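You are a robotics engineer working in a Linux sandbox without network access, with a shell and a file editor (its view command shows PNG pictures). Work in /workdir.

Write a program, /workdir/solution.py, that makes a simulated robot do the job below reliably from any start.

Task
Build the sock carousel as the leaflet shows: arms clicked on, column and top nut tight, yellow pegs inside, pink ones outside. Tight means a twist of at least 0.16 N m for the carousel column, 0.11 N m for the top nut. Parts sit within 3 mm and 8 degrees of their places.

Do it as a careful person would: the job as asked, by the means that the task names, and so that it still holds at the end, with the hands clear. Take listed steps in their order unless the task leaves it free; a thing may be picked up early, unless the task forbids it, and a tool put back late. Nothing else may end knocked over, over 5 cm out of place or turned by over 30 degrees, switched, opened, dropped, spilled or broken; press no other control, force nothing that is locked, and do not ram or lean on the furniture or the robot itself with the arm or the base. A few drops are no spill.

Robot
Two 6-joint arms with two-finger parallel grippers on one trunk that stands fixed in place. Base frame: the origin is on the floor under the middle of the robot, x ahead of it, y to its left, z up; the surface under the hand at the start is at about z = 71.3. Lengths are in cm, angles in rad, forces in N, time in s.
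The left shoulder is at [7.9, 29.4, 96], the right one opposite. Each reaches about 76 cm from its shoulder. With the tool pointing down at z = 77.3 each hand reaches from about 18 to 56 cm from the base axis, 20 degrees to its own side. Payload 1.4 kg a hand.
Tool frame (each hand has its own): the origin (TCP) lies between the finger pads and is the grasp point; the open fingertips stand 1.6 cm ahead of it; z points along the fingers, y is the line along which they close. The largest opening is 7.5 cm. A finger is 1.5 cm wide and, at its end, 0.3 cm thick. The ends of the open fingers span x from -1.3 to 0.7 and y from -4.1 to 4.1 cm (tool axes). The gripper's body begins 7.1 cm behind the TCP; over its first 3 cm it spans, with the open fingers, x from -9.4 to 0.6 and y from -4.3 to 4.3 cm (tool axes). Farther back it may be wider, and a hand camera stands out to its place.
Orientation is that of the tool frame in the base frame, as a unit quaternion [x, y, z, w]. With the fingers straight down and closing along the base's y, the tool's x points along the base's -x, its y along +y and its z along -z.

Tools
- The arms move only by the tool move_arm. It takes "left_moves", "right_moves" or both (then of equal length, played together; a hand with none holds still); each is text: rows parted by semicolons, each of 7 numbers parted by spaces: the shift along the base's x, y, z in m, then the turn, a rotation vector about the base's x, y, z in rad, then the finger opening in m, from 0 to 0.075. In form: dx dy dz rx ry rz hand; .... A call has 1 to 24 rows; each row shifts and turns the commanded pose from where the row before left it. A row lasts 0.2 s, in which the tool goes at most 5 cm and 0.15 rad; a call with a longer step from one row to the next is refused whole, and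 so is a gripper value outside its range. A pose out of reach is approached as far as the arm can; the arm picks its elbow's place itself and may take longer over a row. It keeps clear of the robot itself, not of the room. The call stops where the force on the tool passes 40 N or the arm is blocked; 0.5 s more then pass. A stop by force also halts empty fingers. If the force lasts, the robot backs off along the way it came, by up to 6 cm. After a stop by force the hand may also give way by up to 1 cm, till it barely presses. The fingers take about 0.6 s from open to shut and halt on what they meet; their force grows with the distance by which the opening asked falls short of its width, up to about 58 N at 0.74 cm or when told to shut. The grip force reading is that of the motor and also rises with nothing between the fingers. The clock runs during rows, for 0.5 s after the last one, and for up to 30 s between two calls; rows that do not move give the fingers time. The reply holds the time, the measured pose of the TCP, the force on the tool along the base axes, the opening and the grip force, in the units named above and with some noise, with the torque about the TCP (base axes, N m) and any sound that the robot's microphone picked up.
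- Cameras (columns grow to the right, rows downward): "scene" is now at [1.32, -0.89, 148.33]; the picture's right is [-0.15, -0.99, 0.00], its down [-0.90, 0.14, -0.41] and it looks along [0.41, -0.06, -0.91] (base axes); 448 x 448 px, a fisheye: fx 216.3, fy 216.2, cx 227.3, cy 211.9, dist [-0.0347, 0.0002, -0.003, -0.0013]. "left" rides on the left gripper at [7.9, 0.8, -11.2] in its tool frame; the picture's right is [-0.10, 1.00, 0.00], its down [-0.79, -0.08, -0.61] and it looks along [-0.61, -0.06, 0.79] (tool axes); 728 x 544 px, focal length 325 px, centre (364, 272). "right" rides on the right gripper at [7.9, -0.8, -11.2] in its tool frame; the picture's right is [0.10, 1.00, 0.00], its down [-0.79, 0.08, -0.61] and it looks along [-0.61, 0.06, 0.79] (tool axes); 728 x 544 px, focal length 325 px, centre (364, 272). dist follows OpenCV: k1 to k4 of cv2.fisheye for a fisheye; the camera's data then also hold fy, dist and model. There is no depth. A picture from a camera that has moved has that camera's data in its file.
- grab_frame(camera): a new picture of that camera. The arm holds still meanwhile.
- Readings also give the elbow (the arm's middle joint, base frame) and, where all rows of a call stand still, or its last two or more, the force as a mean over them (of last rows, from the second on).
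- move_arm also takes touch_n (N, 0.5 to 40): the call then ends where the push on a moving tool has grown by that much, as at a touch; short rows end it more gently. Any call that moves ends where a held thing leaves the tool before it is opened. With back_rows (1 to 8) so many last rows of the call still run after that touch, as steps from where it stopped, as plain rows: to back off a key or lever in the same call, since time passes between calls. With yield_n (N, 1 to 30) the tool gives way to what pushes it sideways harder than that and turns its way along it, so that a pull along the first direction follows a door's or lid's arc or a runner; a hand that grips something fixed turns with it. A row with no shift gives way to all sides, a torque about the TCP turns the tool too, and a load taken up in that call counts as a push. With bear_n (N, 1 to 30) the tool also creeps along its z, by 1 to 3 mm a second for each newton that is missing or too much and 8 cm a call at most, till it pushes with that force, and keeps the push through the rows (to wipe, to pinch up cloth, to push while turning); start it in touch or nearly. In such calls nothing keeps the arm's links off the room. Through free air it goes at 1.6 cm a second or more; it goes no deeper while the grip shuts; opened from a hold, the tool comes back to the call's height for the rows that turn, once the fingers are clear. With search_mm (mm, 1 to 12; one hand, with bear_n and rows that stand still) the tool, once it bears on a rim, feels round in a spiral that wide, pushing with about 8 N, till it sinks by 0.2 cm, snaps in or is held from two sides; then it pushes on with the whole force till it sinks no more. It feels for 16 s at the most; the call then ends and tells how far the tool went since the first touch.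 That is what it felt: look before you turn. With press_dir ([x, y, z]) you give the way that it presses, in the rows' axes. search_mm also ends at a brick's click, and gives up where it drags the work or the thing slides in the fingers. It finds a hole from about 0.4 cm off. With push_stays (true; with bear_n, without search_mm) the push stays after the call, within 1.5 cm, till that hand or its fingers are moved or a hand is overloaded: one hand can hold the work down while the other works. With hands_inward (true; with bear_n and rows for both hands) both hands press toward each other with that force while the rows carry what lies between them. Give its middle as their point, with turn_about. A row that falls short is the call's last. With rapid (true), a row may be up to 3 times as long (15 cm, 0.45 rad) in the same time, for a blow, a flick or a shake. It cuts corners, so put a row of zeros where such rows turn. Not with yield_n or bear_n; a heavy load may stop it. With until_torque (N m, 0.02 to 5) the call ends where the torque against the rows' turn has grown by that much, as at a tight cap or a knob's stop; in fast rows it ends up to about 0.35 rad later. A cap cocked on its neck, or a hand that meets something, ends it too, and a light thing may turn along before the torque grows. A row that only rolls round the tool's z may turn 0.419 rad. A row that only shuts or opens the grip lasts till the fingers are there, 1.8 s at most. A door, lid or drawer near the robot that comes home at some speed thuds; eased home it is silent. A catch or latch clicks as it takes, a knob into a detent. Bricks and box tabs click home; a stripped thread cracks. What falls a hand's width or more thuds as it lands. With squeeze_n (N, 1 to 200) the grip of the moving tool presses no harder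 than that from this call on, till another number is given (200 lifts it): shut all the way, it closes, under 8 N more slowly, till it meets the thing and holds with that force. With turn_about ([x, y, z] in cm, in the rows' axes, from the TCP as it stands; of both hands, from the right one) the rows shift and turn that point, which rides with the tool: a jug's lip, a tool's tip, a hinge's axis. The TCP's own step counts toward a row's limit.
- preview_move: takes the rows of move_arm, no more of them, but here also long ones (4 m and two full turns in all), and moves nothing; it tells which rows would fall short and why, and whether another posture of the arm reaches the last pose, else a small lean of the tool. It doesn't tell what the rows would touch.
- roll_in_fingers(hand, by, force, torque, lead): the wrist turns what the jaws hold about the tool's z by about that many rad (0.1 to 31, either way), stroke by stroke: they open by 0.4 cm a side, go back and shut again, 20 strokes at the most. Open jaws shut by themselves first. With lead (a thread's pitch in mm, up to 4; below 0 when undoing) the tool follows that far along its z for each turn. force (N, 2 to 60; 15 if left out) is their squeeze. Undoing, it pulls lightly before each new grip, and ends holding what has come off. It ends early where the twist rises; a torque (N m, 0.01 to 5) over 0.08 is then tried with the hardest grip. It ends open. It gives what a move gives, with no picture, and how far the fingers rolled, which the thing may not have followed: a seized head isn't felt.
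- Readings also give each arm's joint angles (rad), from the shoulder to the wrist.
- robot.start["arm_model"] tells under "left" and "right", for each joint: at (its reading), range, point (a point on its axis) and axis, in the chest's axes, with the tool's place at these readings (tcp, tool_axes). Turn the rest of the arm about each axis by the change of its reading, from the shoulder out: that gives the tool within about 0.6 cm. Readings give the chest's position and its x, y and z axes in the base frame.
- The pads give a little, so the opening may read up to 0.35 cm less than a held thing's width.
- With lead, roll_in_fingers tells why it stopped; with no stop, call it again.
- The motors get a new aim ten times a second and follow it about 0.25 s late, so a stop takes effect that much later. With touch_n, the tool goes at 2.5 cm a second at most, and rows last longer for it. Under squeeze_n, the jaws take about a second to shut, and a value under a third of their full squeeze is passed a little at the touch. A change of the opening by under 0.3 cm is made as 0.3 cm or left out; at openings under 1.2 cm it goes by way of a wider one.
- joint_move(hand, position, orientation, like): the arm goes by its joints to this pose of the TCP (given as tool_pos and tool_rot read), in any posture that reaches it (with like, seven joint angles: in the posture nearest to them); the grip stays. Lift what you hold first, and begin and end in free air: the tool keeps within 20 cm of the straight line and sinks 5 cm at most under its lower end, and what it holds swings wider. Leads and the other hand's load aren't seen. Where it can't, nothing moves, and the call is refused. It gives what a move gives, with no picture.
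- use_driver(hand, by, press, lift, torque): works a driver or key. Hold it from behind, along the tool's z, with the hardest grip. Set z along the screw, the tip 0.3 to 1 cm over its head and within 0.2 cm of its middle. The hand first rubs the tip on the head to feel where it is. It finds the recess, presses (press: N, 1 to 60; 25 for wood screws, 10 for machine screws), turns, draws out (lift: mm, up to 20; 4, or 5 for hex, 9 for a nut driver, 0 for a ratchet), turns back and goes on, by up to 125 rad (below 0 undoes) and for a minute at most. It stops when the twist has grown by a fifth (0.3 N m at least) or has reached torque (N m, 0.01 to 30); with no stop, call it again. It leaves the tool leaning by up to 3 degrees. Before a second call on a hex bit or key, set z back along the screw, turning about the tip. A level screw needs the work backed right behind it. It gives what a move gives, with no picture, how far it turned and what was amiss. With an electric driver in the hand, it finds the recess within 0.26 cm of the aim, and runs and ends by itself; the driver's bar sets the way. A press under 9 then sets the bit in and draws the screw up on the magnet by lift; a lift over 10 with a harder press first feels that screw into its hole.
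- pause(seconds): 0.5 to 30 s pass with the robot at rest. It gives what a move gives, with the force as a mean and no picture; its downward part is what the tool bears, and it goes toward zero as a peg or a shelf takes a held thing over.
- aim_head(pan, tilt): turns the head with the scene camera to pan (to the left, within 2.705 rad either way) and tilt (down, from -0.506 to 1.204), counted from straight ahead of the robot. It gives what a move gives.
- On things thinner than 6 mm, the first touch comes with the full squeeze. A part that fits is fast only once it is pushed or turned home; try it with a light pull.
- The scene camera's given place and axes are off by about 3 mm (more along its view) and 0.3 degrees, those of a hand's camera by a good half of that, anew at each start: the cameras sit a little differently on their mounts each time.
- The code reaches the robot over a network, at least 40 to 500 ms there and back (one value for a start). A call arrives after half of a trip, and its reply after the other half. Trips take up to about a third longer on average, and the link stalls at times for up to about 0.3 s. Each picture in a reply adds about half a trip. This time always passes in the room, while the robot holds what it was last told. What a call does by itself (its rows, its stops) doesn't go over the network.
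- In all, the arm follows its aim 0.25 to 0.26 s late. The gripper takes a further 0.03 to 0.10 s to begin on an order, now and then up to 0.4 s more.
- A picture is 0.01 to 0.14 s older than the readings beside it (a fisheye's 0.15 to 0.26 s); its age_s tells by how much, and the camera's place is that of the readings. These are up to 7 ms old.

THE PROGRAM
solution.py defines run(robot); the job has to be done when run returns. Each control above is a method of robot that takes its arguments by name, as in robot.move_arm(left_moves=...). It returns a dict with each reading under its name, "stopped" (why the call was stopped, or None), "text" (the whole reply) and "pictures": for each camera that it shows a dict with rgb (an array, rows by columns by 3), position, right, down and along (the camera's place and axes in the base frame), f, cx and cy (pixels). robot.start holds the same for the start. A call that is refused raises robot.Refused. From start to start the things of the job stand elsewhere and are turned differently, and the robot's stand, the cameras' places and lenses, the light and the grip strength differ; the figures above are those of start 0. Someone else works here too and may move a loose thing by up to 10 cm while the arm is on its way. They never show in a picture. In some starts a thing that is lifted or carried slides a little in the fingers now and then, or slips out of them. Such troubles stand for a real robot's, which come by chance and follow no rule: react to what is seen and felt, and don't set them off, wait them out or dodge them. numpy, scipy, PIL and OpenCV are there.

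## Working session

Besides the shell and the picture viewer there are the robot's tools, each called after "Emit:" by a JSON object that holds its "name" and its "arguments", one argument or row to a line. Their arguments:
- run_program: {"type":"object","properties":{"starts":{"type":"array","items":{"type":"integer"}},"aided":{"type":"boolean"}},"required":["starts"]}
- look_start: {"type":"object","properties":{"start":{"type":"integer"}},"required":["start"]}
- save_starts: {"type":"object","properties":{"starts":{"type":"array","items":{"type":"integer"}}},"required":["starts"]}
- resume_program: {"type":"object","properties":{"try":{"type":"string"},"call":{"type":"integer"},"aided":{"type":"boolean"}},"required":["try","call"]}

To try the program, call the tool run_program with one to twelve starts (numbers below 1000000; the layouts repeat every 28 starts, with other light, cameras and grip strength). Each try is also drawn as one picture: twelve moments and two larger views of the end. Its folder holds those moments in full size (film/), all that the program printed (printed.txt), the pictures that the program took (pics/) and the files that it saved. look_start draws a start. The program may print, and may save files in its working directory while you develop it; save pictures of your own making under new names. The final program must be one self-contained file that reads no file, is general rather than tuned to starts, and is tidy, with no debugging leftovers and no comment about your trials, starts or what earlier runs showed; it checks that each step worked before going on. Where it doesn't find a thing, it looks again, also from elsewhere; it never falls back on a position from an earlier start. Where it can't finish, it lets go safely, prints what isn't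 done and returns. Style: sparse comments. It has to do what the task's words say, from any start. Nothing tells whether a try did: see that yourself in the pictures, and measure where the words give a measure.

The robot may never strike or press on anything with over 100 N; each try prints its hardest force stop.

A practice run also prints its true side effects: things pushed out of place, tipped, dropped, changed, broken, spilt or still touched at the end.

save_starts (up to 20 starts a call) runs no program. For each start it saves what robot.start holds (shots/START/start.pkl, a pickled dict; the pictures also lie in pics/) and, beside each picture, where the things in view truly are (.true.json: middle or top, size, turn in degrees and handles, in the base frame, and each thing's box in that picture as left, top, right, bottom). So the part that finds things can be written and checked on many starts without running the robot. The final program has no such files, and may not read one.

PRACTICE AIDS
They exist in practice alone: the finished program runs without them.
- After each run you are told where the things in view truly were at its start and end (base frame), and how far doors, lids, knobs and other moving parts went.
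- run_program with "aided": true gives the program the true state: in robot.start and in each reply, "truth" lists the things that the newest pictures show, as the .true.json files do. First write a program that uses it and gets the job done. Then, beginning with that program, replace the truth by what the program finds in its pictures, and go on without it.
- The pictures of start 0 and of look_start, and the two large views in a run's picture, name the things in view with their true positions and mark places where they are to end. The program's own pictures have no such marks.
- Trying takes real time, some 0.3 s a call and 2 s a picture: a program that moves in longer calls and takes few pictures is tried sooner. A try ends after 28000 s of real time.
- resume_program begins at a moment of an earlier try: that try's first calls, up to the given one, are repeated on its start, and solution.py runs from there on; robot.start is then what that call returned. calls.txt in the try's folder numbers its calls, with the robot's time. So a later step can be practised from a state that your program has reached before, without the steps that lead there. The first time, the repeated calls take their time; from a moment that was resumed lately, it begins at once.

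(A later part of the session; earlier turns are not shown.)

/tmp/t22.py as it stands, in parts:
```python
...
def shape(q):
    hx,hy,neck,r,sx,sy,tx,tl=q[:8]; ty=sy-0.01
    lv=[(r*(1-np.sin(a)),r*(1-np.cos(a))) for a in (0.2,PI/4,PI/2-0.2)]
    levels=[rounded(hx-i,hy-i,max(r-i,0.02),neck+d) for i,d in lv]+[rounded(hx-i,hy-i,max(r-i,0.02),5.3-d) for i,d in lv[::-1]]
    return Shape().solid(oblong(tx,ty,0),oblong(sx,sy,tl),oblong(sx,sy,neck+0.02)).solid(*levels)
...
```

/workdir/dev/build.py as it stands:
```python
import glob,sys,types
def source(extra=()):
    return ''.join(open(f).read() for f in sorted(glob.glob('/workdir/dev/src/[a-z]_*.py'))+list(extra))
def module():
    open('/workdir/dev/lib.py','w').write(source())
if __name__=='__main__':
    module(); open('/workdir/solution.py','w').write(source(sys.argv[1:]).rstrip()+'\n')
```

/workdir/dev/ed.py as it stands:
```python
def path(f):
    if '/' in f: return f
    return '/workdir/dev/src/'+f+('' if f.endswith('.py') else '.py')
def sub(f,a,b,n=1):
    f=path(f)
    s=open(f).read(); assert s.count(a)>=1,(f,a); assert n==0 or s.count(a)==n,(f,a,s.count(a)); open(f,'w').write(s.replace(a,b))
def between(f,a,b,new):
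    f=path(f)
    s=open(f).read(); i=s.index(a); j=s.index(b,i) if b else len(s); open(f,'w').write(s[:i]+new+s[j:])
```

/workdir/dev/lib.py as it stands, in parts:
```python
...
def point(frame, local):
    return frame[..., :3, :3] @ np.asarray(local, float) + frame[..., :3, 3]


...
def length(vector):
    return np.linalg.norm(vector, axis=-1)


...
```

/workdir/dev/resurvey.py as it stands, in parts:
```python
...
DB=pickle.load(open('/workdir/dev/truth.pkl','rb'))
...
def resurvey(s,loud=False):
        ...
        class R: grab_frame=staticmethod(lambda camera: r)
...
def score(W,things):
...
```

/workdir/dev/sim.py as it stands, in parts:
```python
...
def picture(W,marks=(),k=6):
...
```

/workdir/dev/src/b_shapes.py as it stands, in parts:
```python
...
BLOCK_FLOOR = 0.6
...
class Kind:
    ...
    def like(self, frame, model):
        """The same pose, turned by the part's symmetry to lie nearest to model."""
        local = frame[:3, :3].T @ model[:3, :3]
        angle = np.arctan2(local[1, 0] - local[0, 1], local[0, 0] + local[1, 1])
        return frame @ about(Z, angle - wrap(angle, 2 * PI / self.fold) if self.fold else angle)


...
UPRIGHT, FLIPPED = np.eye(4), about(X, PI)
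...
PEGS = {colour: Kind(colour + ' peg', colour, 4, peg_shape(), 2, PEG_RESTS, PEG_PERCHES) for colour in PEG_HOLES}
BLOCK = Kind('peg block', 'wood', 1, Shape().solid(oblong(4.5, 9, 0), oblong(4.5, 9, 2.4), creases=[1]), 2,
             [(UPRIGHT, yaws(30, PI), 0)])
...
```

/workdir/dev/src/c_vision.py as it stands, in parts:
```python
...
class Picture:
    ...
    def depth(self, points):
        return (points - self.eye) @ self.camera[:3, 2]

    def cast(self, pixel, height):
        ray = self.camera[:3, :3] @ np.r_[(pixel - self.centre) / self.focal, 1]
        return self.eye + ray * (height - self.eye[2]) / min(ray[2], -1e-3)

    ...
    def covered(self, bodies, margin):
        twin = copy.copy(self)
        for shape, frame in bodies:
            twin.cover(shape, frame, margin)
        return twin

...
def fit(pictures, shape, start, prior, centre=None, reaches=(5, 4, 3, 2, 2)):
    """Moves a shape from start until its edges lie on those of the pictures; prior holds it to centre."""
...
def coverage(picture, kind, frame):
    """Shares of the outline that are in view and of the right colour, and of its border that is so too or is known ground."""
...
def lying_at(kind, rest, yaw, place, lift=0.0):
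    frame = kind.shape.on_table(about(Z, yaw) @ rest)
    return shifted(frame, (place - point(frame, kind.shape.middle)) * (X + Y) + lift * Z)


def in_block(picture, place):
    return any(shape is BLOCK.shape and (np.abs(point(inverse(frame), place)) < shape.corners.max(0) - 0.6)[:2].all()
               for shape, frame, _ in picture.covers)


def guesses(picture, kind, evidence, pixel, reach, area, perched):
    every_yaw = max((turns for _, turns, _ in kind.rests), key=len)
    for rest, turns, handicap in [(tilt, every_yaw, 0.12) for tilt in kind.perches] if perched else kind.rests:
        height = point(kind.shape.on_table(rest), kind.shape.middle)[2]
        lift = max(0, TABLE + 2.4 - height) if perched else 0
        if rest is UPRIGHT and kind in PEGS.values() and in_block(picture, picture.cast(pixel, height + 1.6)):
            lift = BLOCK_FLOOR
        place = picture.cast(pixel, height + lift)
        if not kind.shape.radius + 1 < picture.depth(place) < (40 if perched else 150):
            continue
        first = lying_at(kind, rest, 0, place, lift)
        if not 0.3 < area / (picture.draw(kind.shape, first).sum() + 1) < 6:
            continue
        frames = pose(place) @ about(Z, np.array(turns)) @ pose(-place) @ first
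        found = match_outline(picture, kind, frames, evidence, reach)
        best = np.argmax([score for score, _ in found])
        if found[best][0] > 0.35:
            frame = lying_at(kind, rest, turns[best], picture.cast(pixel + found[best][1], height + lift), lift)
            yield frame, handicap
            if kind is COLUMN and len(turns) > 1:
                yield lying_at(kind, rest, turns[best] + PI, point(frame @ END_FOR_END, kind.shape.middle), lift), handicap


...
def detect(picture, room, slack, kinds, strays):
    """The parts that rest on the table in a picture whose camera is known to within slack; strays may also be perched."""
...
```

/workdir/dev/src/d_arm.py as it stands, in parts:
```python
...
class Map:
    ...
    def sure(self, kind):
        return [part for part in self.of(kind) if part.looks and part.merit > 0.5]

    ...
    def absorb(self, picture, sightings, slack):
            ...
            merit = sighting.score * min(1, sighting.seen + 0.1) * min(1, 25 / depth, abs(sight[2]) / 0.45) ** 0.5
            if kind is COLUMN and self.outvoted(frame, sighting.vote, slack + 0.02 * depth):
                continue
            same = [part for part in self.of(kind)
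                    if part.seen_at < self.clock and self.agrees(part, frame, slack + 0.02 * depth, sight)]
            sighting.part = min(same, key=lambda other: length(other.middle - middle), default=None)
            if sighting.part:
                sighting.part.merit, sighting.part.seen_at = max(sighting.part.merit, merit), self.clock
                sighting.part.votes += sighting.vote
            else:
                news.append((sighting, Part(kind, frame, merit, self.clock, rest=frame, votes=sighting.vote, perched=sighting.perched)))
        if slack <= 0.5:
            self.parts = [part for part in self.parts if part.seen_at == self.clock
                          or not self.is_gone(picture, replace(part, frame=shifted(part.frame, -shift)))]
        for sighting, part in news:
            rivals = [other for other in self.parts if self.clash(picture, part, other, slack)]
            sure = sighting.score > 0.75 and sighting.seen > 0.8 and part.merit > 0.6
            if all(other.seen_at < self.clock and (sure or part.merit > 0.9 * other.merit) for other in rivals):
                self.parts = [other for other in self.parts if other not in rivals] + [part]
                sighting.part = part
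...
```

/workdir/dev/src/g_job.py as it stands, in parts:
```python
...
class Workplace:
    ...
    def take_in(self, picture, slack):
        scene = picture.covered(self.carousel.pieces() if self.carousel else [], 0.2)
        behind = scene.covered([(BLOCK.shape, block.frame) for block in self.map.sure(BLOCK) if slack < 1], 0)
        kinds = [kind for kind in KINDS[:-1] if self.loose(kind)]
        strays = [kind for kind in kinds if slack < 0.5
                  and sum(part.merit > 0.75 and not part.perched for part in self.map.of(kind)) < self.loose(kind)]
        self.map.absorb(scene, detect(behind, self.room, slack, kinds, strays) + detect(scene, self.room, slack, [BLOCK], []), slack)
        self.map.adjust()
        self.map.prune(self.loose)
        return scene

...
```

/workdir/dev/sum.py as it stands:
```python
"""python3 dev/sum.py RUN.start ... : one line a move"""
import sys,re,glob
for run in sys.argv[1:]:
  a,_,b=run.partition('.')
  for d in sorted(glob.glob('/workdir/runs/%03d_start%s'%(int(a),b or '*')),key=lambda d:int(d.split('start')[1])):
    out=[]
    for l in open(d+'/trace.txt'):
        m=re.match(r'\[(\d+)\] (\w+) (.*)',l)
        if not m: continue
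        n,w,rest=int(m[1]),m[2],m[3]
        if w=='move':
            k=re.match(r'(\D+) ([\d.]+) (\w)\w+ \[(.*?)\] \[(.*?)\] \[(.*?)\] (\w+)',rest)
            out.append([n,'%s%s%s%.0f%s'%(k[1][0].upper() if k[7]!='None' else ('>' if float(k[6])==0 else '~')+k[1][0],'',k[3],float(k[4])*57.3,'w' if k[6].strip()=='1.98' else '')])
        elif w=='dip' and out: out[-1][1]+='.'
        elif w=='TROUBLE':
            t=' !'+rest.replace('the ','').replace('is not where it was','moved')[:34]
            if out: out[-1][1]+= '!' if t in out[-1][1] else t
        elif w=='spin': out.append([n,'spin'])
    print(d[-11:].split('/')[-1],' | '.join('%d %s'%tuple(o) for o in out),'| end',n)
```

```bash
cd /workdir && cat > /tmp/e.py <<'E'
from ed import *
sub('d_arm','''                sighting.part.votes += sighting.vote
''','''                sighting.part.votes += sighting.vote
                if sighting.score > 0.8 and not sighting.perched and picture.view.arm:
                    sighting.part.rest, sighting.part.perched = kind.like(frame, sighting.part.frame), False
''')
E
dev/py /tmp/e.py; cat > /tmp/p.py <<'E'
import replay as R
from resurvey import *
old=R.judge; S=int(sys.argv[1]); C={7:[47.4,-14.7,76],22:[55.8,-16.4,77.2]}[S]
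def judge(picture,kind,guess,handicap,slack,perched=False):
    s=old(picture,kind,guess,handicap,slack,perched); m=point(s.fit.frame,kind.shape.middle)
    if kind.colour=='yellow' and length(m-C)<3.5 and s.score>0.45: print('    ',perched,'d %.0f'%picture.depth(m),m,'tilt %.0f>%.0f score %.2f met %.2f'%(np.degrees(np.arccos(guess[2,2])),np.degrees(np.arccos(s.fit.frame[2,2])),s.score,s.fit.met),np.array(coverage(picture,kind,s.fit.frame)))
    return s
R.judge=judge
W=resurvey(S,True); print(score(W,DB[S]['things']))
E
dev/py /tmp/p.py 7 | cut -c1-150 | head -90; dev/py /tmp/p.py 22 | cut -c1-150 | tail -22
```

```text
     False d 75 [ 44.86 -15.13  74.82] tilt 83>83 score 0.54 met 0.61 [1.   0.62 0.03 0.28]
6 []
     False d 75 [ 48.2  -15.07  74.57] tilt 86>86 score 0.46 met 0.64 [1.   0.88 0.   0.12]
7 []
10 []
     False d 23 [ 48.7  -16.28  74.74] tilt 86>85 score 0.60 met 0.64 [1.   0.91 0.27 0.28]
12 []
14 []
     False d 45 [ 47.98 -16.31  74.81] tilt 83>82 score 0.48 met 0.49 [1.   0.81 0.22 0.47]
16 []
     False d 24 [ 45.32 -16.37  74.33] tilt 86>86 score 0.65 met 0.61 [1.   0.85 0.07 0.59]
     False d 23 [ 45.64 -15.91  74.68] tilt 83>84 score 0.66 met 0.67 [0.95 0.85 0.08 0.61]
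18 []
     False d 26 [ 47.71 -16.45  74.65] tilt 86>86 score 0.47 met 0.73 [1.   0.92 0.13 0.13]
     True d 23 [ 45.85 -15.57  77.23] tilt 23>33 score 0.75 met 0.85 [1.   0.9  0.   0.27]
     True d 24 [ 46.48 -15.88  76.24] tilt 46>50 score 0.81 met 0.94 [1.   0.93 0.01 0.29]
     True d 25 [ 46.65 -15.93  75.95] tilt 66>67 score 0.75 met 0.83 [1.   0.93 0.01 0.29]
     True d 24 [ 46.13 -15.71  76.95] tilt 86>83 score 0.74 met 0.81 [1.   0.92 0.   0.31]
     True d 24 [ 46.44 -15.84  76.34] tilt 46>52 score 0.78 met 0.88 [1.   0.93 0.01 0.3 ]
20 [('y', array([ 47.3, -14.8,  76.2]), 50, np.float64(0.81), 1)]
     False d 31 [ 45.01 -13.09  76.53] tilt 0>0 score 0.58 met 0.41 [1.   0.76 0.   0.45]
     False d 35 [ 47.54 -15.52  74.87] tilt 83>84 score 0.57 met 0.65 [1.   0.79 0.17 0.43]
     True d 34 [ 46.78 -14.74  76.2 ] tilt 23>22 score 0.70 met 0.77 [1.   0.88 0.   0.34]
     True d 35 [ 47.5  -15.43  76.06] tilt 46>52 score 0.76 met 0.84 [1.   0.93 0.   0.34]
     True d 36 [ 49.   -16.81  76.68] tilt 86>86 score 0.62 met 0.72 [1.   0.97 0.13 0.23]
     True d 33 [ 46.11 -14.1   76.36] tilt 23>28 score 0.72 met 0.79 [1.   0.9  0.01 0.3 ]
     True d 36 [ 48.73 -16.8   76.45] tilt 66>61 score 0.55 met 0.72 [1.   0.98 0.24 0.22]
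22 [('y', array([ 47.2, -14.8,  76.1]), 51, np.float64(0.81), 2)]
24 [('y', array([ 47.3, -14.8,  76.1]), 51, np.float64(0.81), 2)]
     False d 23 [ 48.08 -13.87  74.54] tilt 86>86 score 0.53 met 0.38 [1.   0.86 0.09 0.44]
28 [('y', array([ 47.2, -14.9,  76.1]), 51, np.float64(0.81), 2)]
     False d 19 [ 46.46 -14.29  76.3 ] tilt 0>2 score 0.62 met 0.69 [1.   0.87 0.   0.17]
30 [('y', array([ 47.1, -14.9,  76.1]), 51, np.float64(0.81), 2)]
     False d 35 [ 47.52 -14.56  74.49] tilt 86>86 score 0.49 met 0.62 [0.91 0.94 0.51 0.58]
     False d 35 [ 47.49 -14.59  74.97] tilt 83>83 score 0.58 met 0.88 [0.98 0.95 0.56 0.55]
32 [('y', array([ 47.1, -14.9,  76.1]), 51, np.float64(0.81), 2)]
34 [('y', array([ 47. , -14.9,  76.1]), 51, np.float64(0.81), 2)]
     False d 18 [ 48.18 -15.85  76.65] tilt 0>0 score 0.56 met 0.34 [0.78 0.98 0.21 0.79]
37 [('y', array([ 47. , -14.8,  76.1]), 51, np.float64(0.81), 2)]
     False d 19 [ 47.53 -14.5   74.59] tilt 86>86 score 0.46 met 0.55 [0.89 0.91 0.45 0.64]
     True d 18 [ 46.87 -14.65  76.12] tilt 23>37 score 0.64 met 0.76 [0.97 0.97 0.21 0.85]
     True d 18 [ 47.09 -14.72  75.96] tilt 46>43 score 0.67 met 0.84 [0.97 0.97 0.21 0.83]
     True d 16 [ 45.25 -14.29  77.52] tilt 86>73 score 0.62 met 0.78 [0.95 0.93 0.24 0.88]
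     True d 18 [ 46.47 -14.55  76.39] tilt 23>30 score 0.68 met 0.84 [0.95 0.97 0.2  0.87]
     True d 18 [ 47.23 -14.63  75.84] tilt 66>61 score 0.48 met 0.73 [0.98 0.96 0.48 0.65]
39 [('y', array([ 47. , -14.8,  76.1]), 51, np.float64(0.81), 2)]
     False d 28 [ 46.83 -14.01  74.56] tilt 86>86 score 0.52 met 0.46 [0.95 0.85 0.18 0.81]
     False d 28 [ 46.89 -14.19  74.71] tilt 83>84 score 0.62 met 0.64 [0.92 0.93 0.21 0.8 ]
     True d 26 [ 46.31 -15.24  75.77] tilt 46>48 score 0.81 met 0.89 [0.99 0.98 0.   0.98]
     True d 26 [ 46.48 -15.08  75.63] tilt 66>62 score 0.70 met 0.74 [0.97 0.98 0.08 0.93]
     True d 27 [ 46.02 -14.46  74.79] tilt 86>93 score 0.54 met 0.64 [0.97 0.87 0.18 0.8 ]
     True d 27 [ 46.56 -15.08  75.65] tilt 46>48 score 0.78 met 0.83 [0.98 0.98 0.   0.96]
     True d 26 [ 46.03 -15.33  75.8 ] tilt 66>67 score 0.72 met 0.84 [0.96 0.98 0.12 0.9 ]
     True d 26 [ 45.22 -15.28  75.53] tilt 86>88 score 0.57 met 0.69 [0.94 0.91 0.2  0.8 ]
42 [('y', array([62.2, -6.2, 77.2]), 0, np.float64(0.94), 6), ('y', array([ 47. , -14.8,  76. ]), 47, np.float64(0.81), 3)]
     False d 34 [ 47.33 -13.33  74.63] tilt 86>86 score 0.48 met 0.43 [0.97 0.76 0.15 0.82]
     True d 32 [ 46.53 -15.28  75.87] tilt 46>48 score 0.71 met 0.76 [0.93 0.98 0.08 0.73]
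     True d 32 [ 46.4  -15.25  76.07] tilt 66>63 score 0.66 met 0.63 [0.95 0.93 0.   0.97]
     True d 30 [ 45.31 -16.49  76.49] tilt 86>80 score 0.52 met 0.53 [0.92 0.84 0.09 0.9 ]
     True d 32 [ 46.4  -15.32  76.04] tilt 46>48 score 0.66 met 0.63 [0.9  0.93 0.   0.97]
     True d 33 [ 46.98 -14.29  75.44] tilt 66>71 score 0.53 met 0.53 [0.97 0.86 0.1  0.89]
     True d 33 [ 47.62 -14.59  76.04] tilt 86>86 score 0.61 met 0.68 [0.93 0.93 0.14 0.82]
44 [('y', array([ 47. , -14.9,  76. ]), 47, np.float64(0.81), 3)]
worst 0.51 yellow peg [-0.37 -0.15  0.01] tilt 48/47 merit 0.81 looks 3 perched
     False d 22 [ 56.15 -16.61  77.38] tilt 0>0 score 0.91 met 0.86 [0.81 0.97 0.   0.92]
19 [('y', array([ 56.2, -16.2,  77.2]), 0, np.float64(0.83), 3)]
     False d 28 [ 56.2  -16.29  77.22] tilt 0>0 score 0.93 met 0.87 [0.87 1.   0.   0.98]
21 [('y', array([ 56.2, -16.2,  77.2]), 0, np.float64(0.86), 4)]
23 [('y', array([ 56.2, -16.2,  77.2]), 0, np.float64(0.86), 4)]
28 [('y', array([ 56.2, -16.2,  77.2]), 0, np.float64(0.86), 4)]
30 [('y', array([ 56.2, -16.1,  77.2]), 0, np.float64(0.86), 4)]
32 [('y', array([ 56.2, -16.1,  77.2]), 0, np.float64(0.86), 4)]
34 [('y', array([ 56.2, -16.1,  77.2]), 0, np.float64(0.86), 4)]
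36 []
38 []
40 []
     False d 31 [ 57.48 -15.19  77.04] tilt 0>0 score 0.73 met 0.71 [0.58 1.   0.   0.98]
42 []
     False d 72 [ 56.69 -15.75  77.26] tilt 0>0 score 0.61 met 0.45 [0.63 0.9  0.   0.83]
44 []
48 []
     False d 24 [ 56.29 -16.25  77.29] tilt 0>0 score 0.95 met 0.90 [0.73 1.   0.   1.  ]
53 [('y', array([ 56.2, -16.1,  77.2]), 0, np.float64(0.86), 6)]
57 [('y', array([ 56.2, -16.1,  77.2]), 0, np.float64(0.86), 6)]
61 [('y', array([ 56.2, -16.1,  77.2]), 0, np.float64(0.86), 6)]
worst 0.52 
```

```bash
cd /workdir && cat > /tmp/e.py <<'E'
from ed import *
sub('d_arm','not sighting.perched and picture.view.arm:','slack < 0.5 and picture.view.arm and not sighting.perched:')
sub('c_vision','shape.corners.max(0) - 0.6','shape.corners.max(0) - 0.9')
sub('g_job','for kind in kinds if slack < 0.5','for kind in kinds if slack < 1')
E
dev/py /tmp/e.py; dev/py dev/resurvey.py "range(0,28,2)" > /tmp/r1 2>&1 & dev/py dev/resurvey.py "range(1,28,2)" > /tmp/r2 2>&1; wait; cut -c1-250 /tmp/r1 /tmp/r2
```

```text
0 16s worst 0.28 
2 18s worst 0.56 
4 21s worst 0.36 
6 26s worst 0.37 
8 23s worst 0.66 
10 19s worst 0.43 
12 21s worst 0.36 
14 24s worst 0.37 
16 18s worst 0.35 
18 20s worst 0.54 
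20 24s worst 0.47 
22 25s worst 0.51 
24 21s worst 0.33 
26 18s worst 0.67 
1 24s worst 0.31 MISSING yellow peg [20.9, -27.7, 76.6]
3 20s worst 0.65 
5 23s worst 0.32 
7 23s worst 0.99 yellow peg [-0.86 -0.45  0.22] tilt 46/47 merit 0.71 looks 1 perched
9 20s worst 0.81 
11 17s worst 0.41 
13 22s worst 0.56 
15 20s worst 0.30 
17 19s worst 2.88 
19 21s worst 0.44 
21 20s worst 0.65 
23 20s worst 1.08 pink peg [ 0.3  -0.82  0.63] tilt 0/0 merit 0.75 looks 3
25 22s worst 0.51 
27 17s worst 0.59 
```

```bash
cd /workdir && cat > /tmp/e.py <<'E'
from ed import *
sub('c_vision','''        if rest is UPRIGHT and kind in PEGS.values() and in_block(picture, picture.cast(pixel, height + 1.6)):
            lift = BLOCK_FLOOR
''','')
sub('c_vision','''            frame = lying_at(kind, rest, turns[best], picture.cast(pixel + found[best][1], height + lift), lift)
''','''            middle = pixel + found[best][1]
            if rest is UPRIGHT and kind in PEGS.values() and in_block(picture, picture.cast(middle, height + BLOCK_FLOOR)):
                lift = BLOCK_FLOOR
            frame = lying_at(kind, rest, turns[best], picture.cast(middle, height + lift), lift)
''')
between('g_job','''        behind = scene''','''        kinds =''','''        blocks = detect(scene, self.room, slack, [BLOCK], [])
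        known = [block for block in blocks if block.score > 0.7] or self.map.sure(BLOCK) * (slack < 1)
        behind = scene.covered([(BLOCK.shape, block.frame) for block in known], 0)
''')
sub('g_job'," + detect(scene, self.room, slack, [BLOCK], []), slack)"," + blocks, slack)")
E
dev/py /tmp/e.py; dev/py dev/resurvey.py "[22,17]" > /tmp/r1 2>&1 & dev/py dev/resurvey.py "[7,23]" > /tmp/r2 2>&1; wait; cut -c1-250 /tmp/r1 /tmp/r2; dev/simall "list(range(28))" 420 | grep -v "^$" | cut -c1-420
```

```text
22 25s worst 0.51 
17 19s worst 0.52 MISSING peg block [25.2, -38.3, 75.2]; EXTRA peg block [ 28.69 -37.86  75.2 ] 0.63
7 23s worst 0.99 yellow peg [-0.87 -0.43  0.2 ] tilt 44/47 merit 0.70 looks 1 perched
23 21s worst 0.82 
0 21s ~ar10:2.8 ~cl90:6.5 Cl75:2.7 >hl52:66.0[d72 roll84 way2@179 yaw44] >hl52:61.2[d71 roll55 way3@-161 yaw44] ~nl40:3.2 >hl46:5.1[d68 roll53 way6@-140 yaw45] Hl40:1.0 Al*20:2.5 Al10:3.0 Al30:3.4 ~al10:5.8 Al*10:2.4 Nl10:0.7 Yl20:1.5 Yr*30:1.7 s60 Yr*30:3.3 s90 Yr*50:4.6 Pl10:1.2 Pl*0:1.6 Pr*30:1.6 s-150 Pr*30:5.1 
2 13s ~al10:3.3 Cl68:3.8 Hr40:1.0 Al*20:2.2 Al10:2.4 Al0:2.5 Al*20:3.1 Nr52:1.2 Yl20:1.2 Yl20:1.4 Yr20:1.9 Yr*40:3.9 Pr20:1.4 Pr*40:2.5 Pl*40:2.7 s60 Pr*30:3.2 
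4 14s ~cl-90:5.0 Cl-50:1.1 Hl20:0.7 Al0:2.3 Ar*20:2.7 Al0:2.7 >ar46:8.5[d70 roll-77 way3@-142 yaw-28] s-60 Ar40:4.3 Nl30:0.9 Yl20:1.3 Yl10:1.4 Yr*40:2.7 Yl*50:3.7 Pl20:1.3 Pr20:1.5 Pr20:1.7 Pr*50:3.2 
6 14s ~al10:3.0 Cl-40:1.0 Hl20:0.9 Al10:2.4 Ar30:2.7 Ar*20:3.2 Al*0:3.7 ~nl*46:5.9 Nl10:0.6 Yl10:1.3 Yr*30:2.3 Yr*50:3.2 s60 Yr*50:4.7 Pl10:1.2 Pr20:1.4 Pl20:1.6 s-90 Pl*50:4.8 
8 14s ~cr*-70:5.7 Cr-50:1.4 Hr30:0.8 Ar*20:2.4 Ar10:2.6 Ar*20:2.6 Ar30:3.1 Nr20:0.6 Yr10:1.3 Yr20:1.4 Yr10:1.4 Yr20:1.5 Pr10:1.3 Pr10:1.4 Pr20:1.5 Pr20:1.6 
10 14s ~ar10:2.6 ~yr10:5.7 Cl-50:1.2 Hr20:0.6 Ar*20:2.1 Al*10:2.2 s-90 Ar*20:3.8 >al30:6.7[d43 roll29 way3@30 yaw-22] Al0:2.8 Nr30:0.7 Yr20:1.3 Yl20:1.5 Yr*30:1.8 Yr*40:2.5 Pr10:1.3 Pl*0:2.2 Pr*40:2.4 s-90 Pr10:3.2 
12 16s ~pr10:5.5 Cr40:0.8 Hl30:0.8 Al10:2.3 Al20:2.6 Al10:2.9 s60 Ar*30:3.7 Nr40:1.0 Yr20:1.4 Yl*30:1.9 Yr*50:3.5 >yr65:21.5[d74 roll65 way6@-167 yaw-89] Yl*50:5.0 Pr20:1.3 Pl10:1.4 Pl10:1.5 Pl10:1.6 
14 13s ~cr102:5.3 Cr60:1.1 Hr30:0.7 Ar*20:2.7 Al20:3.1 Ar-15:3.3 s150 Ar*30:4.1 Nr52:1.1 Yr20:1.3 Yl20:1.3 Yr*40:2.2 s-60 Yr20:2.9 Pr20:1.3 Pl*30:2.4 s-90 Pr20:3.2 s30 Pr*50:5.0 
16 16s ~pr30:6.0 ~cr*-90:6.3 Cr-40:1.5 Hr40:1.1 Al*10:2.2 Al0:2.5 Al*20:2.6 Al40:5.2 >nr52:5.5[d71 roll91 way6@-118 yaw-45] Nr52:1.3 Yl20:1.2 Yl20:1.4 Yl10:2.1 Yr*50:3.3 Pl10:1.2 Pr20:1.3 s-90 Pr20:2.9 s-90 Pr*60:5.9 
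18 14s ~cl102:6.6 Cr-40:2.1 Hr40:1.0 Al10:2.4 Al0:2.6 Al0:3.3 s-90 Al-15:5.9 Nr52:1.6 Yl20:1.2 Yl10:1.5 Yl10:1.9 s60 Yr*50:4.6 Pl10:1.4 Pr20:1.5 Pl*0:1.5 Pl20:1.6 
20 13s Cr75:1.9 Hl20:0.7 Al*20:2.3 Al10:3.0 Al0:2.5 >ar52:9.8[d72 roll64 way9@-163 yaw-89] s-60 Al52:5.4 Nr40:0.8 Yl10:1.4 Yl20:1.5 Yl*40:3.3 Yl*30:4.7 Pl10:1.2 Pl*0:1.6 Pl*0:1.7 Pl*30:4.2 
22 15s ~al46:3.2 ~al10:3.1 ~pr20:5.7 Cl75:3.9 Hl40:1.0 Al10:2.3 Al0:2.6 Ar*30:2.7 s-90 Al0:4.3 Nr46:1.7 Yl10:1.3 Yr20:1.5 s-90 Yr20:3.0 s-60 Yr*60:6.1 Pr20:1.3 Pl20:1.4 Pl*30:1.6 s120 Pr*40:3.9 
24 13s Cl-60:1.9 Hl20:0.8 Al10:2.4 Al0:2.7 Ar*30:2.5 s-60 Al-15:4.2 >nl52:7.0[d67 roll36 way3@-106 yaw123] Nl46:1.9 Yl10:1.2 Yl*0:1.5 Yr*30:2.6 s-60 Yl*50:6.2 Pl10:1.2 Pr*30:1.6 s120 Pr20:3.0 s90 Pr20:3.1 
26 18s ~al-15:3.1 ~yr40:5.9 Cl-60:1.7 Hl20:0.8 Al*20:2.2 Al0:3.0 Ar20:3.3 >ar30:8.5[d62 roll-58 way9@-153 yaw-80] s120 Ar30:4.9 >nr57:5.7[d71 roll82 way6@-142 yaw-8] Nr52:1.1 Yl10:1.4 Yr20:1.5 Yr20:1.6 Yl*50:4.9 Pl20:1.3 Pr20:1.3 Pr20:1.6 Pl*30:2.2 
1 15s ~cr-90:5.6 Cr-50:1.3 Hr20:0.6 Ar*20:2.2 Al40:2.6 Ar*30:2.8 ~ar10:5.9 Al0:2.7 Nr30:0.7 Yr10:1.4 Yr*30:1.7 Yr*30:2.3 Yr*-15:3.8 Pr10:1.2 Pr*40:2.7 s60 Pr10:2.7 Pl20:1.6 
3 17s ~yr10:5.5 ~yr20:5.7 ~pr10:6.2 ~cr*-70:5.4 Cr-50:1.3 Hr20:0.8 Ar10:2.4 Ar*10:2.5 Ar*20:2.7 Ar0:3.0 Nr20:0.8 Yr10:1.2 Yr20:1.3 Yr20:1.3 Yr10:1.3 Pr10:1.4 Pr20:1.4 Pr10:1.5 Pr20:1.5 
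5 14s ~ar10:2.7 ~pr10:5.6 Cr75:2.4 Hr40:1.0 Ar*10:2.1 Ar*20:2.4 Ar10:2.5 Ar-15:3.4 Nr20:0.6 Yr10:1.4 Yr10:1.4 Yr10:1.6 Yr10:1.4 Pr10:1.2 Pr10:1.6 Pr10:1.6 Pr*-15:4.1 
7 21s ~ar30:3.1 ~pr*60:7.9 Cl-75:3.2 Hr40:1.0 Al30:2.5 Al*20:2.2 Ar30:2.5 Ar*20:2.6 >nr52:5.5[d69 roll60 way6@-138 yaw147] Nr40:1.0 Yr20:1.3 Yr*30:1.9 Yr*40:2.6 Yr*40:5.6 Pr20:1.3 Pl20:1.3 Pr*40:2.4 Pr*30:4.2 
9 15s ~yr20:5.5 ~pr10:5.7 ~pr10:5.9 Cr-50:1.1 Hr20:0.7 Ar*10:2.2 Al10:2.6 Ar*20:2.8 s150 Ar*30:4.0 Nr20:0.6 Yr20:1.2 Yl*30:1.8 Yr*30:1.9 s90 Yr10:2.9 Pr10:1.2 Pr*40:2.2 s-60 Pr10:2.6 Pr*40:2.3 
11 17s ~pr20:5.6 ~cl90:6.4 Cl-50:1.4 >hr52:8.4[d70 roll-76 way3@178 yaw-62] Hr52:3.4 Al10:2.3 Al0:2.4 Al-15:2.7 s120 Al20:4.7 Nl30:0.8 Yl10:1.4 Yr20:1.5 Yr20:2.0 s30 Yr*40:6.0 Pr20:1.3 Pr*30:2.2 Pl*40:2.4 Pr*50:3.4 
13 12s Cl-60:1.5 Hl20:1.0 Al10:2.4 Al0:2.6 Ar40:2.8 s60 Al-15:5.8 Nr46:0.9 Yl20:1.5 Yr*30:1.6 Yl*0:2.0 Yr*50:3.2 Pl10:1.2 Pr20:1.3 Pl*30:1.8 s-90 Pl*60:10.3 
15 23s ~pr30:5.7 ~yr30:6.3 ~cr*130:12.7 Cl-60:1.7 Hl30:0.8 Al*20:2.2 Al10:2.4 Al0:2.7 Al*0:4.1 Nl46:1.1 Yl10:1.3 Yl20:1.4 Yl*0:1.9 Yl10:2.2 Pr20:1.3 Pl10:1.5 Pl10:1.5 s-180 Pr20:3.3 
17 16s ~yr*-15:6.6 Cr75:2.2 Hr20:0.7 Ar*10:2.3 Al20:2.5 Ar0:3.1 >ar40:6.4[d16 roll-73 way6@-49 yaw64] Ar*10:2.6 Nr10:0.7 Yr10:1.2 Yr20:1.4 Yr10:1.6 Yr20:1.8 Pr20:1.3 Pr10:1.3 Pr20:1.5 Pr*-30:4.3 
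19 22s ~al10:2.8 ~al10:3.1 Cl60:1.7 Hl30:0.9 Al*20:2.3 Al10:2.3 Al10:2.5 Al-15:2.5 ~yr*50:6.5 ~yr*50:7.3 >nl57:65.2[d75 roll-105 way3@-94 yaw-40] >nr46:5.8[d71 roll-96 way6@99 yaw-87] Nl52:1.3 Yl10:1.4 Yl10:1.6 Yr*30:1.6 s150 Yr*30:3.8 Pl20:1.4 Pr*30:1.6 s120 Pr20:3.4 Pl10:1.9 
21 14s ~ar30:4.1 Cl-50:3.0 Hr40:0.9 Al*20:2.2 Al10:2.3 Al*10:2.7 Al10:2.9 Nr46:1.1 Yl10:1.4 Yl20:1.6 Yr20:2.0 s60 Yr*50:7.0 Pr20:1.2 s-60 Pr20:2.7 Pl10:2.2 s60 Pr*50:8.6 
23 15s ~pl*-15:6.7 Cl-40:0.9 Hl30:0.9 Al*20:2.2 Ar*20:2.3 Al10:3.0 Al0:2.7 Nr30:0.8 Yr20:1.7 Yr*40:2.4 Yl*50:4.9 s30 Yl*60:8.6 Pl10:1.4 Pr20:1.5 Pl10:1.7 s120 Pr*30:3.4 
25 16s ~yl10:5.7 ~cl-75:5.0 Cl-50:1.3 Hr30:0.8 Al10:2.4 Ar30:2.7 Al-15:2.8 s-60 Al*30:4.1 >nl46:7.9[d67 roll-6 way3@2 yaw38] Nl52:3.4 Yl10:1.3 Yl10:1.5 Yl20:1.5 Yr*40:2.5 Pr20:1.6 Pl*30:1.8 s60 Pr*30:3.0 s120 Pl*40:5.5 
27 13s ~yr10:5.7 Cl30:0.5 Hr40:0.9 Al0:2.3 Al*30:2.5 Al10:2.6 Al*20:3.4 Nl10:0.6 Yr20:1.3 s60 Yr20:2.8 Yr*50:3.1 Yl*60:6.1 Pr20:1.3 Pl10:1.3 s90 Pr20:2.9 s90 Pr*40:3.8 
```

```bash
cd /workdir && cp -r dev/src dev/src055 && dev/go
```

```text
(no output)
```

Emit:
{"name": "run_program", "arguments": {
  "starts": [7,22,10,11],
  "aided": true
}}

```text
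start 7: the program ran to its end; ended at 308 s after 167 calls; force stops 0; side effects: none; picture: runs/055_start7/film.png
truly, at the start (base frame, cm): weighted carousel foot middle [36.9, 9.7, 75.8], turned -64.0 degrees; carousel hub middle [59.1, 3.0, 75.1], turned -53.0 degrees; carousel arm middle [36.1, -6.7, 74.5], turned -49.0 degrees; carousel arm middle [33.6, -9.8, 74.5], turned 137.0 degrees; carousel arm middle [44.3, -5.6, 74.5], turned -48.0 degrees; carousel arm middle [50.7, -2.9, 74.5], turned -40.0 degrees; yellow sock peg middle [47.4, -14.7, 76.0], turned 51.0 degrees; yellow sock peg middle [53.1, -24.0, 76.6], turned -145.0 degrees; yellow sock peg middle [62.9, -6.0, 76.6], turned 48.0 degrees; yellow sock peg middle [41.3, -14.1, 76.6], turned -18.0 degrees; pink sock peg middle [56.7, 9.3, 76.6], turned -54.0 degrees; pink sock peg middle [64.1, -24.3, 76.6], turned 108.0 degrees; pink sock peg middle [48.1, -25.2, 76.6], turned -1.0 degrees; pink sock peg middle [18.8, 6.9, 76.6], turned -45.0 degrees; carousel column middle [50.2, 15.6, 75.6], turned 94.0 degrees; top nut middle [72.0, -8.5, 75.0], turned 165.0 degrees
truly, at the end (base frame, cm): weighted carousel foot middle [36.9, 9.7, 75.8], turned -64.0 degrees; carousel hub middle [59.1, 3.0, 75.1], turned -53.0 degrees; carousel arm middle [36.1, -6.7, 74.5], turned -49.0 degrees; carousel arm middle [33.6, -9.8, 74.5], turned 137.0 degrees; carousel arm middle [44.3, -5.6, 74.5], turned -48.0 degrees; carousel arm middle [50.6, -2.0, 74.5], turned 60.0 degrees; yellow sock peg middle [47.4, -14.7, 76.0], turned 51.0 degrees; yellow sock peg middle [53.1, -24.0, 76.6], turned -145.0 degrees; yellow sock peg middle [62.9, -6.0, 76.6], turned 48.0 degrees; yellow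 sock peg middle [41.3, -14.1, 76.6], turned -18.0 degrees; pink sock peg middle [56.7, 9.3, 76.6], turned -54.0 degrees; pink sock peg middle [64.1, -24.3, 76.6], turned 108.0 degrees; pink sock peg middle [48.1, -25.2, 76.6], turned -1.0 degrees; pink sock peg middle [37.3, 28.0, 76.7], turned -30.0 degrees; top nut middle [72.0, -8.5, 75.0], turned 165.0 degrees; winch leaflet middle [25.4, 63.5, 88.7], turned -45.0 degrees
Trying again: the pink peg is not where it was
Trying again: the fingers do not get round the pink peg
Trying again: the carousel is not where it was
Trying again: the carousel is not where it was
Trying again: the carousel is not where it was
Trying again: the carousel is not where it was
Trying again: the carousel is not where it was
Trying again: the carousel is not where it was
Trying again: the carousel is not where it was
Trying again: the carousel is not where it was
Traceback (most recent call last):
  File "solution.py", line 2707, in run
    W.build()
    ~~~~~~~^^
  File "solution.py", line 2511, in build
    if self.attempt(self.next_step):
       ~~~~~~~~~~~~^^^^^^^^^^^^^^^^
  File "solution.py", line 2480, in attempt
    raise Trouble('too many setbacks')
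<run_path>.Trouble: too many setbacks

start 22: the program ran to its end; ended at 1632 s after 897 calls; force stops 0; side effects: none; picture: runs/055_start22/film.png
truly, at the start (base frame, cm): weighted carousel foot middle [35.2, 18.6, 75.8], turned -56.0 degrees; carousel hub middle [63.7, 5.9, 75.1], turned 51.0 degrees; carousel arm middle [42.1, -9.0, 74.5], turned -22.0 degrees; carousel arm middle [46.6, -3.6, 74.5], turned -54.0 degrees; carousel arm middle [47.8, 1.6, 74.5], turned -42.0 degrees; carousel arm middle [47.5, 8.9, 74.5], turned -46.0 degrees; yellow sock peg middle [55.8, -16.4, 77.2], turned 130.0 degrees; yellow sock peg middle [39.7, 3.7, 76.6], turned 158.0 degrees; yellow sock peg middle [53.7, -22.3, 76.6], turned 140.0 degrees; yellow sock peg middle [69.3, 2.5, 76.6], turned -168.0 degrees; pink sock peg middle [68.4, -23.2, 76.6], turned 175.0 degrees; pink sock peg middle [45.7, 27.1, 76.6], turned 137.0 degrees; pink sock peg middle [26.6, 9.5, 76.6], turned -93.0 degrees; carousel column middle [56.4, 14.6, 75.6], turned 172.0 degrees; top nut middle [69.9, -15.0, 75.0], turned 105.0 degrees; crank grip middle [27.6, 33.9, 75.7], turned 135.0 degrees
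truly, at the end (base frame, cm): weighted carousel foot middle [35.2, 18.7, 75.8], turned -56.0 degrees; carousel hub middle [35.2, 18.7, 85.8], turned -152.0 degrees; carousel arm middle [30.0, 15.9, 86.4], turned -152.0 degrees; carousel arm middle [40.5, 21.5, 86.4], turned 28.0 degrees; carousel arm middle [38.0, 13.4, 86.4], turned -62.0 degrees; carousel arm middle [32.4, 23.9, 86.4], turned 119.0 degrees; yellow sock peg middle [30.0, 15.9, 85.6], turned -152.0 degrees; yellow sock peg middle [32.4, 23.9, 85.6], turned 119.0 degrees; yellow sock peg middle [38.0, 13.4, 85.6], turned -62.0 degrees; yellow sock peg middle [40.5, 21.5, 85.7], turned 28.0 degrees; pink sock peg middle [26.8, 14.1, 85.6], turned -151.0 degrees; pink sock peg middle [43.8, 23.3, 85.6], turned -154.0 degrees; pink sock peg middle [30.5, 27.1, 85.6], turned 118.0 degrees; carousel column middle [35.2, 18.7, 82.1], turned -116.0 degrees; top nut middle [35.2, 18.7, 88.0], turned -149.0 degrees; winch bridge middle [8.1, 46.3, 74.4], turned -45.0 degrees
Trying again: the nut is not held as it should be
Trying again: the yellow peg is not where it was

start 10: the program ran to its end; ended at 304 s after 163 calls; force stops 0; side effects: cr column on the floor; picture: runs/055_start10/film.png
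truly, at the start (base frame, cm): weighted carousel foot middle [39.4, 8.0, 75.8], turned -93.0 degrees; carousel hub middle [46.6, -19.7, 75.1], turned 74.0 degrees; carousel arm middle [28.4, 4.2, 74.5], turned -100.0 degrees; carousel arm middle [20.4, -10.3, 74.5], turned -92.0 degrees; carousel arm middle [28.3, -14.2, 74.5], turned -179.0 degrees; carousel arm middle [39.0, -18.5, 74.5], turned -90.0 degrees; yellow sock peg middle [44.8, -33.7, 76.6], turned -51.0 degrees; yellow sock peg middle [24.9, -19.9, 76.6], turned 56.0 degrees; yellow sock peg middle [49.7, -35.2, 76.6], turned -15.0 degrees; yellow sock peg middle [34.3, -2.8, 76.6], turned -39.0 degrees; pink sock peg middle [22.4, -37.6, 76.6], turned -57.0 degrees; pink sock peg middle [33.8, -37.3, 76.6], turned 131.0 degrees; pink sock peg middle [24.7, -5.7, 76.6], turned -107.0 degrees; pink sock peg middle [41.3, -8.4, 76.6], turned 63.0 degrees; carousel column middle [48.1, -7.4, 75.6], turned 98.0 degrees; top nut middle [60.6, -38.9, 75.0], turned 106.0 degrees
truly, at the end (base frame, cm): weighted carousel foot middle [39.4, 8.0, 75.8], turned -93.0 degrees; carousel hub middle [46.6, -19.7, 75.1], turned 74.0 degrees; carousel arm middle [33.2, -51.9, 74.5], turned 120.0 degrees; carousel arm middle [20.4, -10.3, 74.5], turned -92.0 degrees; carousel arm middle [28.3, -14.2, 74.5], turned -179.0 degrees; carousel arm middle [39.0, -18.5, 74.5], turned -90.0 degrees; yellow sock peg middle [44.8, -33.7, 76.6], turned -51.0 degrees; yellow sock peg middle [49.7, -35.2, 76.6], turned -15.0 degrees; yellow sock peg middle [27.3, -57.8, 76.7], turned -60.0 degrees; pink sock peg middle [33.8, -37.3, 76.6], turned 131.0 degrees; pink sock peg middle [41.3, -8.4, 76.6], turned 63.0 degrees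; top nut middle [60.6, -38.9, 75.0], turned 106.0 degrees; crank grip middle [43.5, 24.5, 75.7], turned 90.0 degrees; crank arm middle [36.5, 28.3, 75.4], turned -90.0 degrees; axle cap middle [54.5, 22.5, 74.7], turned 90.0 degrees; thumb nut middle [50.0, 27.7, 74.7], turned 90.0 degrees
Trying again: the carousel is not where it was
Trying again: the carousel is not where it was
Trying again: the carousel is not where it was
Trying again: the carousel is not where it was
Trying again: the carousel is not where it was
Trying again: the carousel is not where it was
Trying again: the carousel is not where it was
Trying again: the carousel is not where it was
Traceback (most recent call last):
  File "solution.py", line 2707, in run
    W.build()
    ~~~~~~~^^
  File "solution.py", line 2511, in build
    if self.attempt(self.next_step):
       ~~~~~~~~~~~~^^^^^^^^^^^^^^^^
  File "solution.py", line 2480, in attempt
    raise Trouble('too many setbacks')
<run_path>.Trouble: too many setbacks

start 11: the program ran to its end; ended at 1298 s after 819 calls; force stops 0; side effects: none; picture: runs/055_start11/film.png
truly, at the start (base frame, cm): weighted carousel foot middle [26.4, 16.9, 75.8], turned -35.0 degrees; carousel hub middle [70.5, -4.0, 75.1], turned -40.0 degrees; carousel arm middle [25.4, -1.4, 74.5], turned -43.0 degrees; carousel arm middle [33.6, 1.6, 74.5], turned -31.0 degrees; carousel arm middle [44.6, 6.6, 74.5], turned -47.0 degrees; carousel arm middle [38.8, 23.6, 74.5], turned -33.0 degrees; yellow sock peg middle [40.7, -2.7, 76.6], turned 0.0 degrees; yellow sock peg middle [46.0, -22.4, 76.6], turned 103.0 degrees; yellow sock peg middle [55.0, -11.3, 76.6], turned 58.0 degrees; pink sock peg middle [48.8, -18.0, 76.6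], turned 118.0 degrees; pink sock peg middle [61.5, -1.0, 76.6], turned -108.0 degrees; pink sock peg middle [39.1, 14.1, 76.6], turned 63.0 degrees; pink sock peg middle [55.3, -16.2, 76.6], turned 44.0 degrees; carousel column middle [49.6, 14.6, 75.6], turned -11.0 degrees; top nut middle [57.2, 2.9, 75.0], turned -121.0 degrees; carousel leaflet middle [55.4, 28.5, 87.3], turned -45.0 degrees
truly, at the end (base frame, cm): weighted carousel foot middle [26.4, 16.9, 75.8], turned -36.0 degrees; carousel hub middle [26.4, 16.9, 85.8], turned -74.0 degrees; carousel arm middle [20.6, 15.4, 86.4], turned -166.0 degrees; carousel arm middle [32.2, 18.5, 86.4], turned 15.0 degrees; carousel arm middle [24.9, 22.7, 86.4], turned 105.0 degrees; carousel arm middle [28.0, 11.2, 86.4], turned -75.0 degrees; yellow sock peg middle [32.2, 18.5, 85.6], turned 16.0 degrees; yellow sock peg middle [24.9, 22.7, 85.6], turned -75.0 degrees; yellow sock peg middle [20.7, 15.5, 85.6], turned -161.0 degrees; yellow sock peg middle [28.0, 11.2, 85.6], turned 105.0 degrees; pink sock peg middle [35.8, 19.5, 85.6], turned -165.0 degrees; pink sock peg middle [61.4, -2.6, 74.8], turned -95.0 degrees; pink sock peg middle [29.0, 7.6, 85.6], turned 105.0 degrees; pink sock peg middle [17.1, 14.6, 85.6], turned 15.0 degrees; carousel column middle [26.4, 16.9, 82.2], turned 65.0 degrees; top nut middle [26.4, 16.9, 88.0], turned -107.0 degrees
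Trying again: no hand can take hold of the pink peg
Trying again: no hand can take hold of the pink peg
Trying again: no hand can take hold of the pink peg
Trying again: no hand can take hold of the pink peg
Trying again: no hand can take hold of the pink peg
Trying again: no hand can take hold of the pink peg
Trying again: no hand can take hold of the pink peg
Trying again: no hand can take hold of the pink peg
Traceback (most recent call last):
  File "solution.py", line 2707, in run
    W.build()
    ~~~~~~~^^
  File "solution.py", line 2511, in build
    if self.attempt(self.next_step):
       ~~~~~~~~~~~~^^^^^^^^^^^^^^^^
  File "solution.py", line 2480, in attempt
    raise Trouble('too many setbacks')
<run_path>.Trouble: too many setbacks
```

```bash
cd /workdir; python3 dev/sum.py 55; grep -n -B14 -A3 -m1 "TROUBLE the carousel" runs/055_start7/trace.txt | cut -c1-200;  grep -n -B14 -A3 -m1 "TROUBLE the carousel" runs/055_start10/trace.txt | cut -c1-200
```

```text
055_start7 43 ~ar10 | 60 ~pl-15w !pink peg moved | 65 ~pl-15 !fingers do not get round pink peg | 78 ~pl-15 | 101 Cl-75. !carousel moved!!!!!!! | end 167
055_start10 43 ~ar10 | 59 ~yr10 | 75 Cl-50. !carousel moved!!!!!!! | end 163
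055_start11 44 ~al10 | 64 ~pr20 | 87 ~cl90 | 108 Cl60. | 203 >hr52 | 214 Hl52... | 257 Al10.. | 322 Ar-15. | 362 Ar20. | 393 ~al10 | 416 Al20. | 453 Nl30. | 559 Yl10. | 586 Yr20. | 621 Yr40. | 657 Yr40w. | 702 Pr20. | 732 Pl40. | 765 spin | 773 Pr20. !no hand can take hold of pink peg!!!!!!! | end 819
055_start22 43 ~al10 | 60 ~al10 | 76 ~pl20 | 94 ~cl-90 | 110 Cl-60..... | 240 Hl40. | 264 Al10. | 285 spin | 292 Al20. | 328 Al46. | 360 spin | 368 ~ar10 | 387 Al0. | 417 Nr46.. !nut is not held as it should be | 461 Nl10. | 564 Yl10 !yellow peg moved | 568 Yr30. | 603 Yl0. | 630 spin | 637 Yr20. | 674 spin | 684 Yr60. | 734 Pl20. | 777 Pl20. | 814 Pl30. | 844 spin | 851 Pr40. | end 895
22-[101] move column 3.10 left [-1.31] [0.86] [2.85] 0 [49.61 15.51 75.59]
23-[103] confirm column 0.81 167.98 0.80 1.00 [-0.08 -0.05 -0.18  0.    0.   -0.  ] [-0.   -0.15 -0.19]
24-[105] confirm column 0.86 184.31 0.76 1.00 [-0.13 -0.02 -0.22  0.    0.   -0.  ] [-0.01 -0.21 -0.22]
25-[106] pick miss [ 0.14 -0.03 -0.02 -0.   -0.    0.  ]
26-[111]    held 0.74 137.86 [-5.7   0.13  1.93]
27-   [111] met 0.00/0 dz 0.00 spun [0. 0. 0.] [0. 0. 0.] [(-53.0, 0)]  ERR column lean -75 along 0.56 prior 0.54 lat 0.79
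28-[111]    miss [ -3.62 -12.72  -1.67  -0.11   0.99  -0.  ]
29-[117]    held 0.71 137.85 [-5.71  0.12  1.94]
30-   [117] met 0.00/0 dz 0.00 spun [0. 0. 0.] [0. 0. 0.] [(-53.0, 0)]  ERR column lean -75 along 0.52 prior 0.49 lat 0.79
31-[117]    miss [-0.23  0.37  0.28 -0.14  0.02 -0.  ]
32-[118] dip 0.92 [-0.5 -1.   2.5] [([36.7, 9.4, 83.6], 93.0, 3, 77.5)]
33-   [119] met 0.00/0 dz 0.00 spun [0. 0. 0.] [0. 0. 0.] [(-53.0, 0)]  ERR column lean -75 along 0.64 prior 0.61 lat 0.75
34-[119] sunk 0.87 [-0.    0.02  0.04] [-0.31  0.04 -0.87]
35-[120] seated [-0.46  0.05 -0.1   0.    0.02 -0.01] [0.2 0.2 3.6] [([36.5, 9.4, 83.5], 93.0, 2, 77.5)]
36:[124] TROUBLE the carousel is not where it was
37-[131] TROUBLE the carousel is not where it was
38-[137] TROUBLE the carousel is not where it was
39-[143] TROUBLE the carousel is not where it was
20-[89]    miss [ 6.66  9.97 -2.39  0.38  0.17 -0.  ]
21-[96]    held 0.78 136.84 [-4.6   0.07  4.32]
22-   [96] met 0.83/23 dz -0.01 spun [0. 0. 0.] [0. 0. 0.] [(74.0, 0)]  ERR column lean -50 along 0.28 prior 0.26 lat 0.37
23-[96]    miss [-0.1  -2.41  0.51  0.03  0.04 -0.  ]
24-[101]    held 0.80 136.84 [-4.6   0.07  4.32]
25-   [101] met 0.72/24 dz -0.00 spun [0. 0. 0.] [0. 0. 0.] [(74.0, 0)]  ERR column lean -50 along 0.17 prior 0.14 lat 0.25
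26-[101]    miss [-2.03 -0.87  0.22 -0.08  0.14  0.  ]
27-[106]    held 0.78 136.84 [-4.6   0.08  4.31]
28-   [106] met 0.78/22 dz 0.00 spun [0. 0. 0.] [0. 0. 0.] [(74.0, 0)]  ERR column lean -50 along 0.21 prior 0.19 lat 0.34
29-[106]    miss [ 1.11  1.01 -0.37 -0.09 -0.07 -0.  ]
30-[107] dip 0.30 [-1.6  3.9  2.3] [([39.1, 7.9, 83.5], -129.0, 2, 77.5)]
31-   [108] met 0.65/22 dz -0.02 spun [0. 0. 0.] [0. 0. 0.] [(74.0, 0)]  ERR column lean -50 along 0.29 prior 0.26 lat 0.28
32-[108] sunk 0.27 [-0.   -0.01  0.04] [-0.07  0.3  -0.27]
33-[109] seated [-0.01  0.23  0.73  0.02  0.   -0.  ] [ 1.2 -3.8  2. ] [([39.0, 7.9, 83.5], -129.0, 1, 77.6)]
34:[114] TROUBLE the carousel is not where it was
35-[121] TROUBLE the carousel is not where it was
36-   [126] met 0.37/195 dz 0.06 spun [0. 0. 0.] [0. 0. 0.] [(74.0, 0)] 
37-[126] inspect column 0 1.32 met 0.17 130.71 colour 0.03 0.84
```

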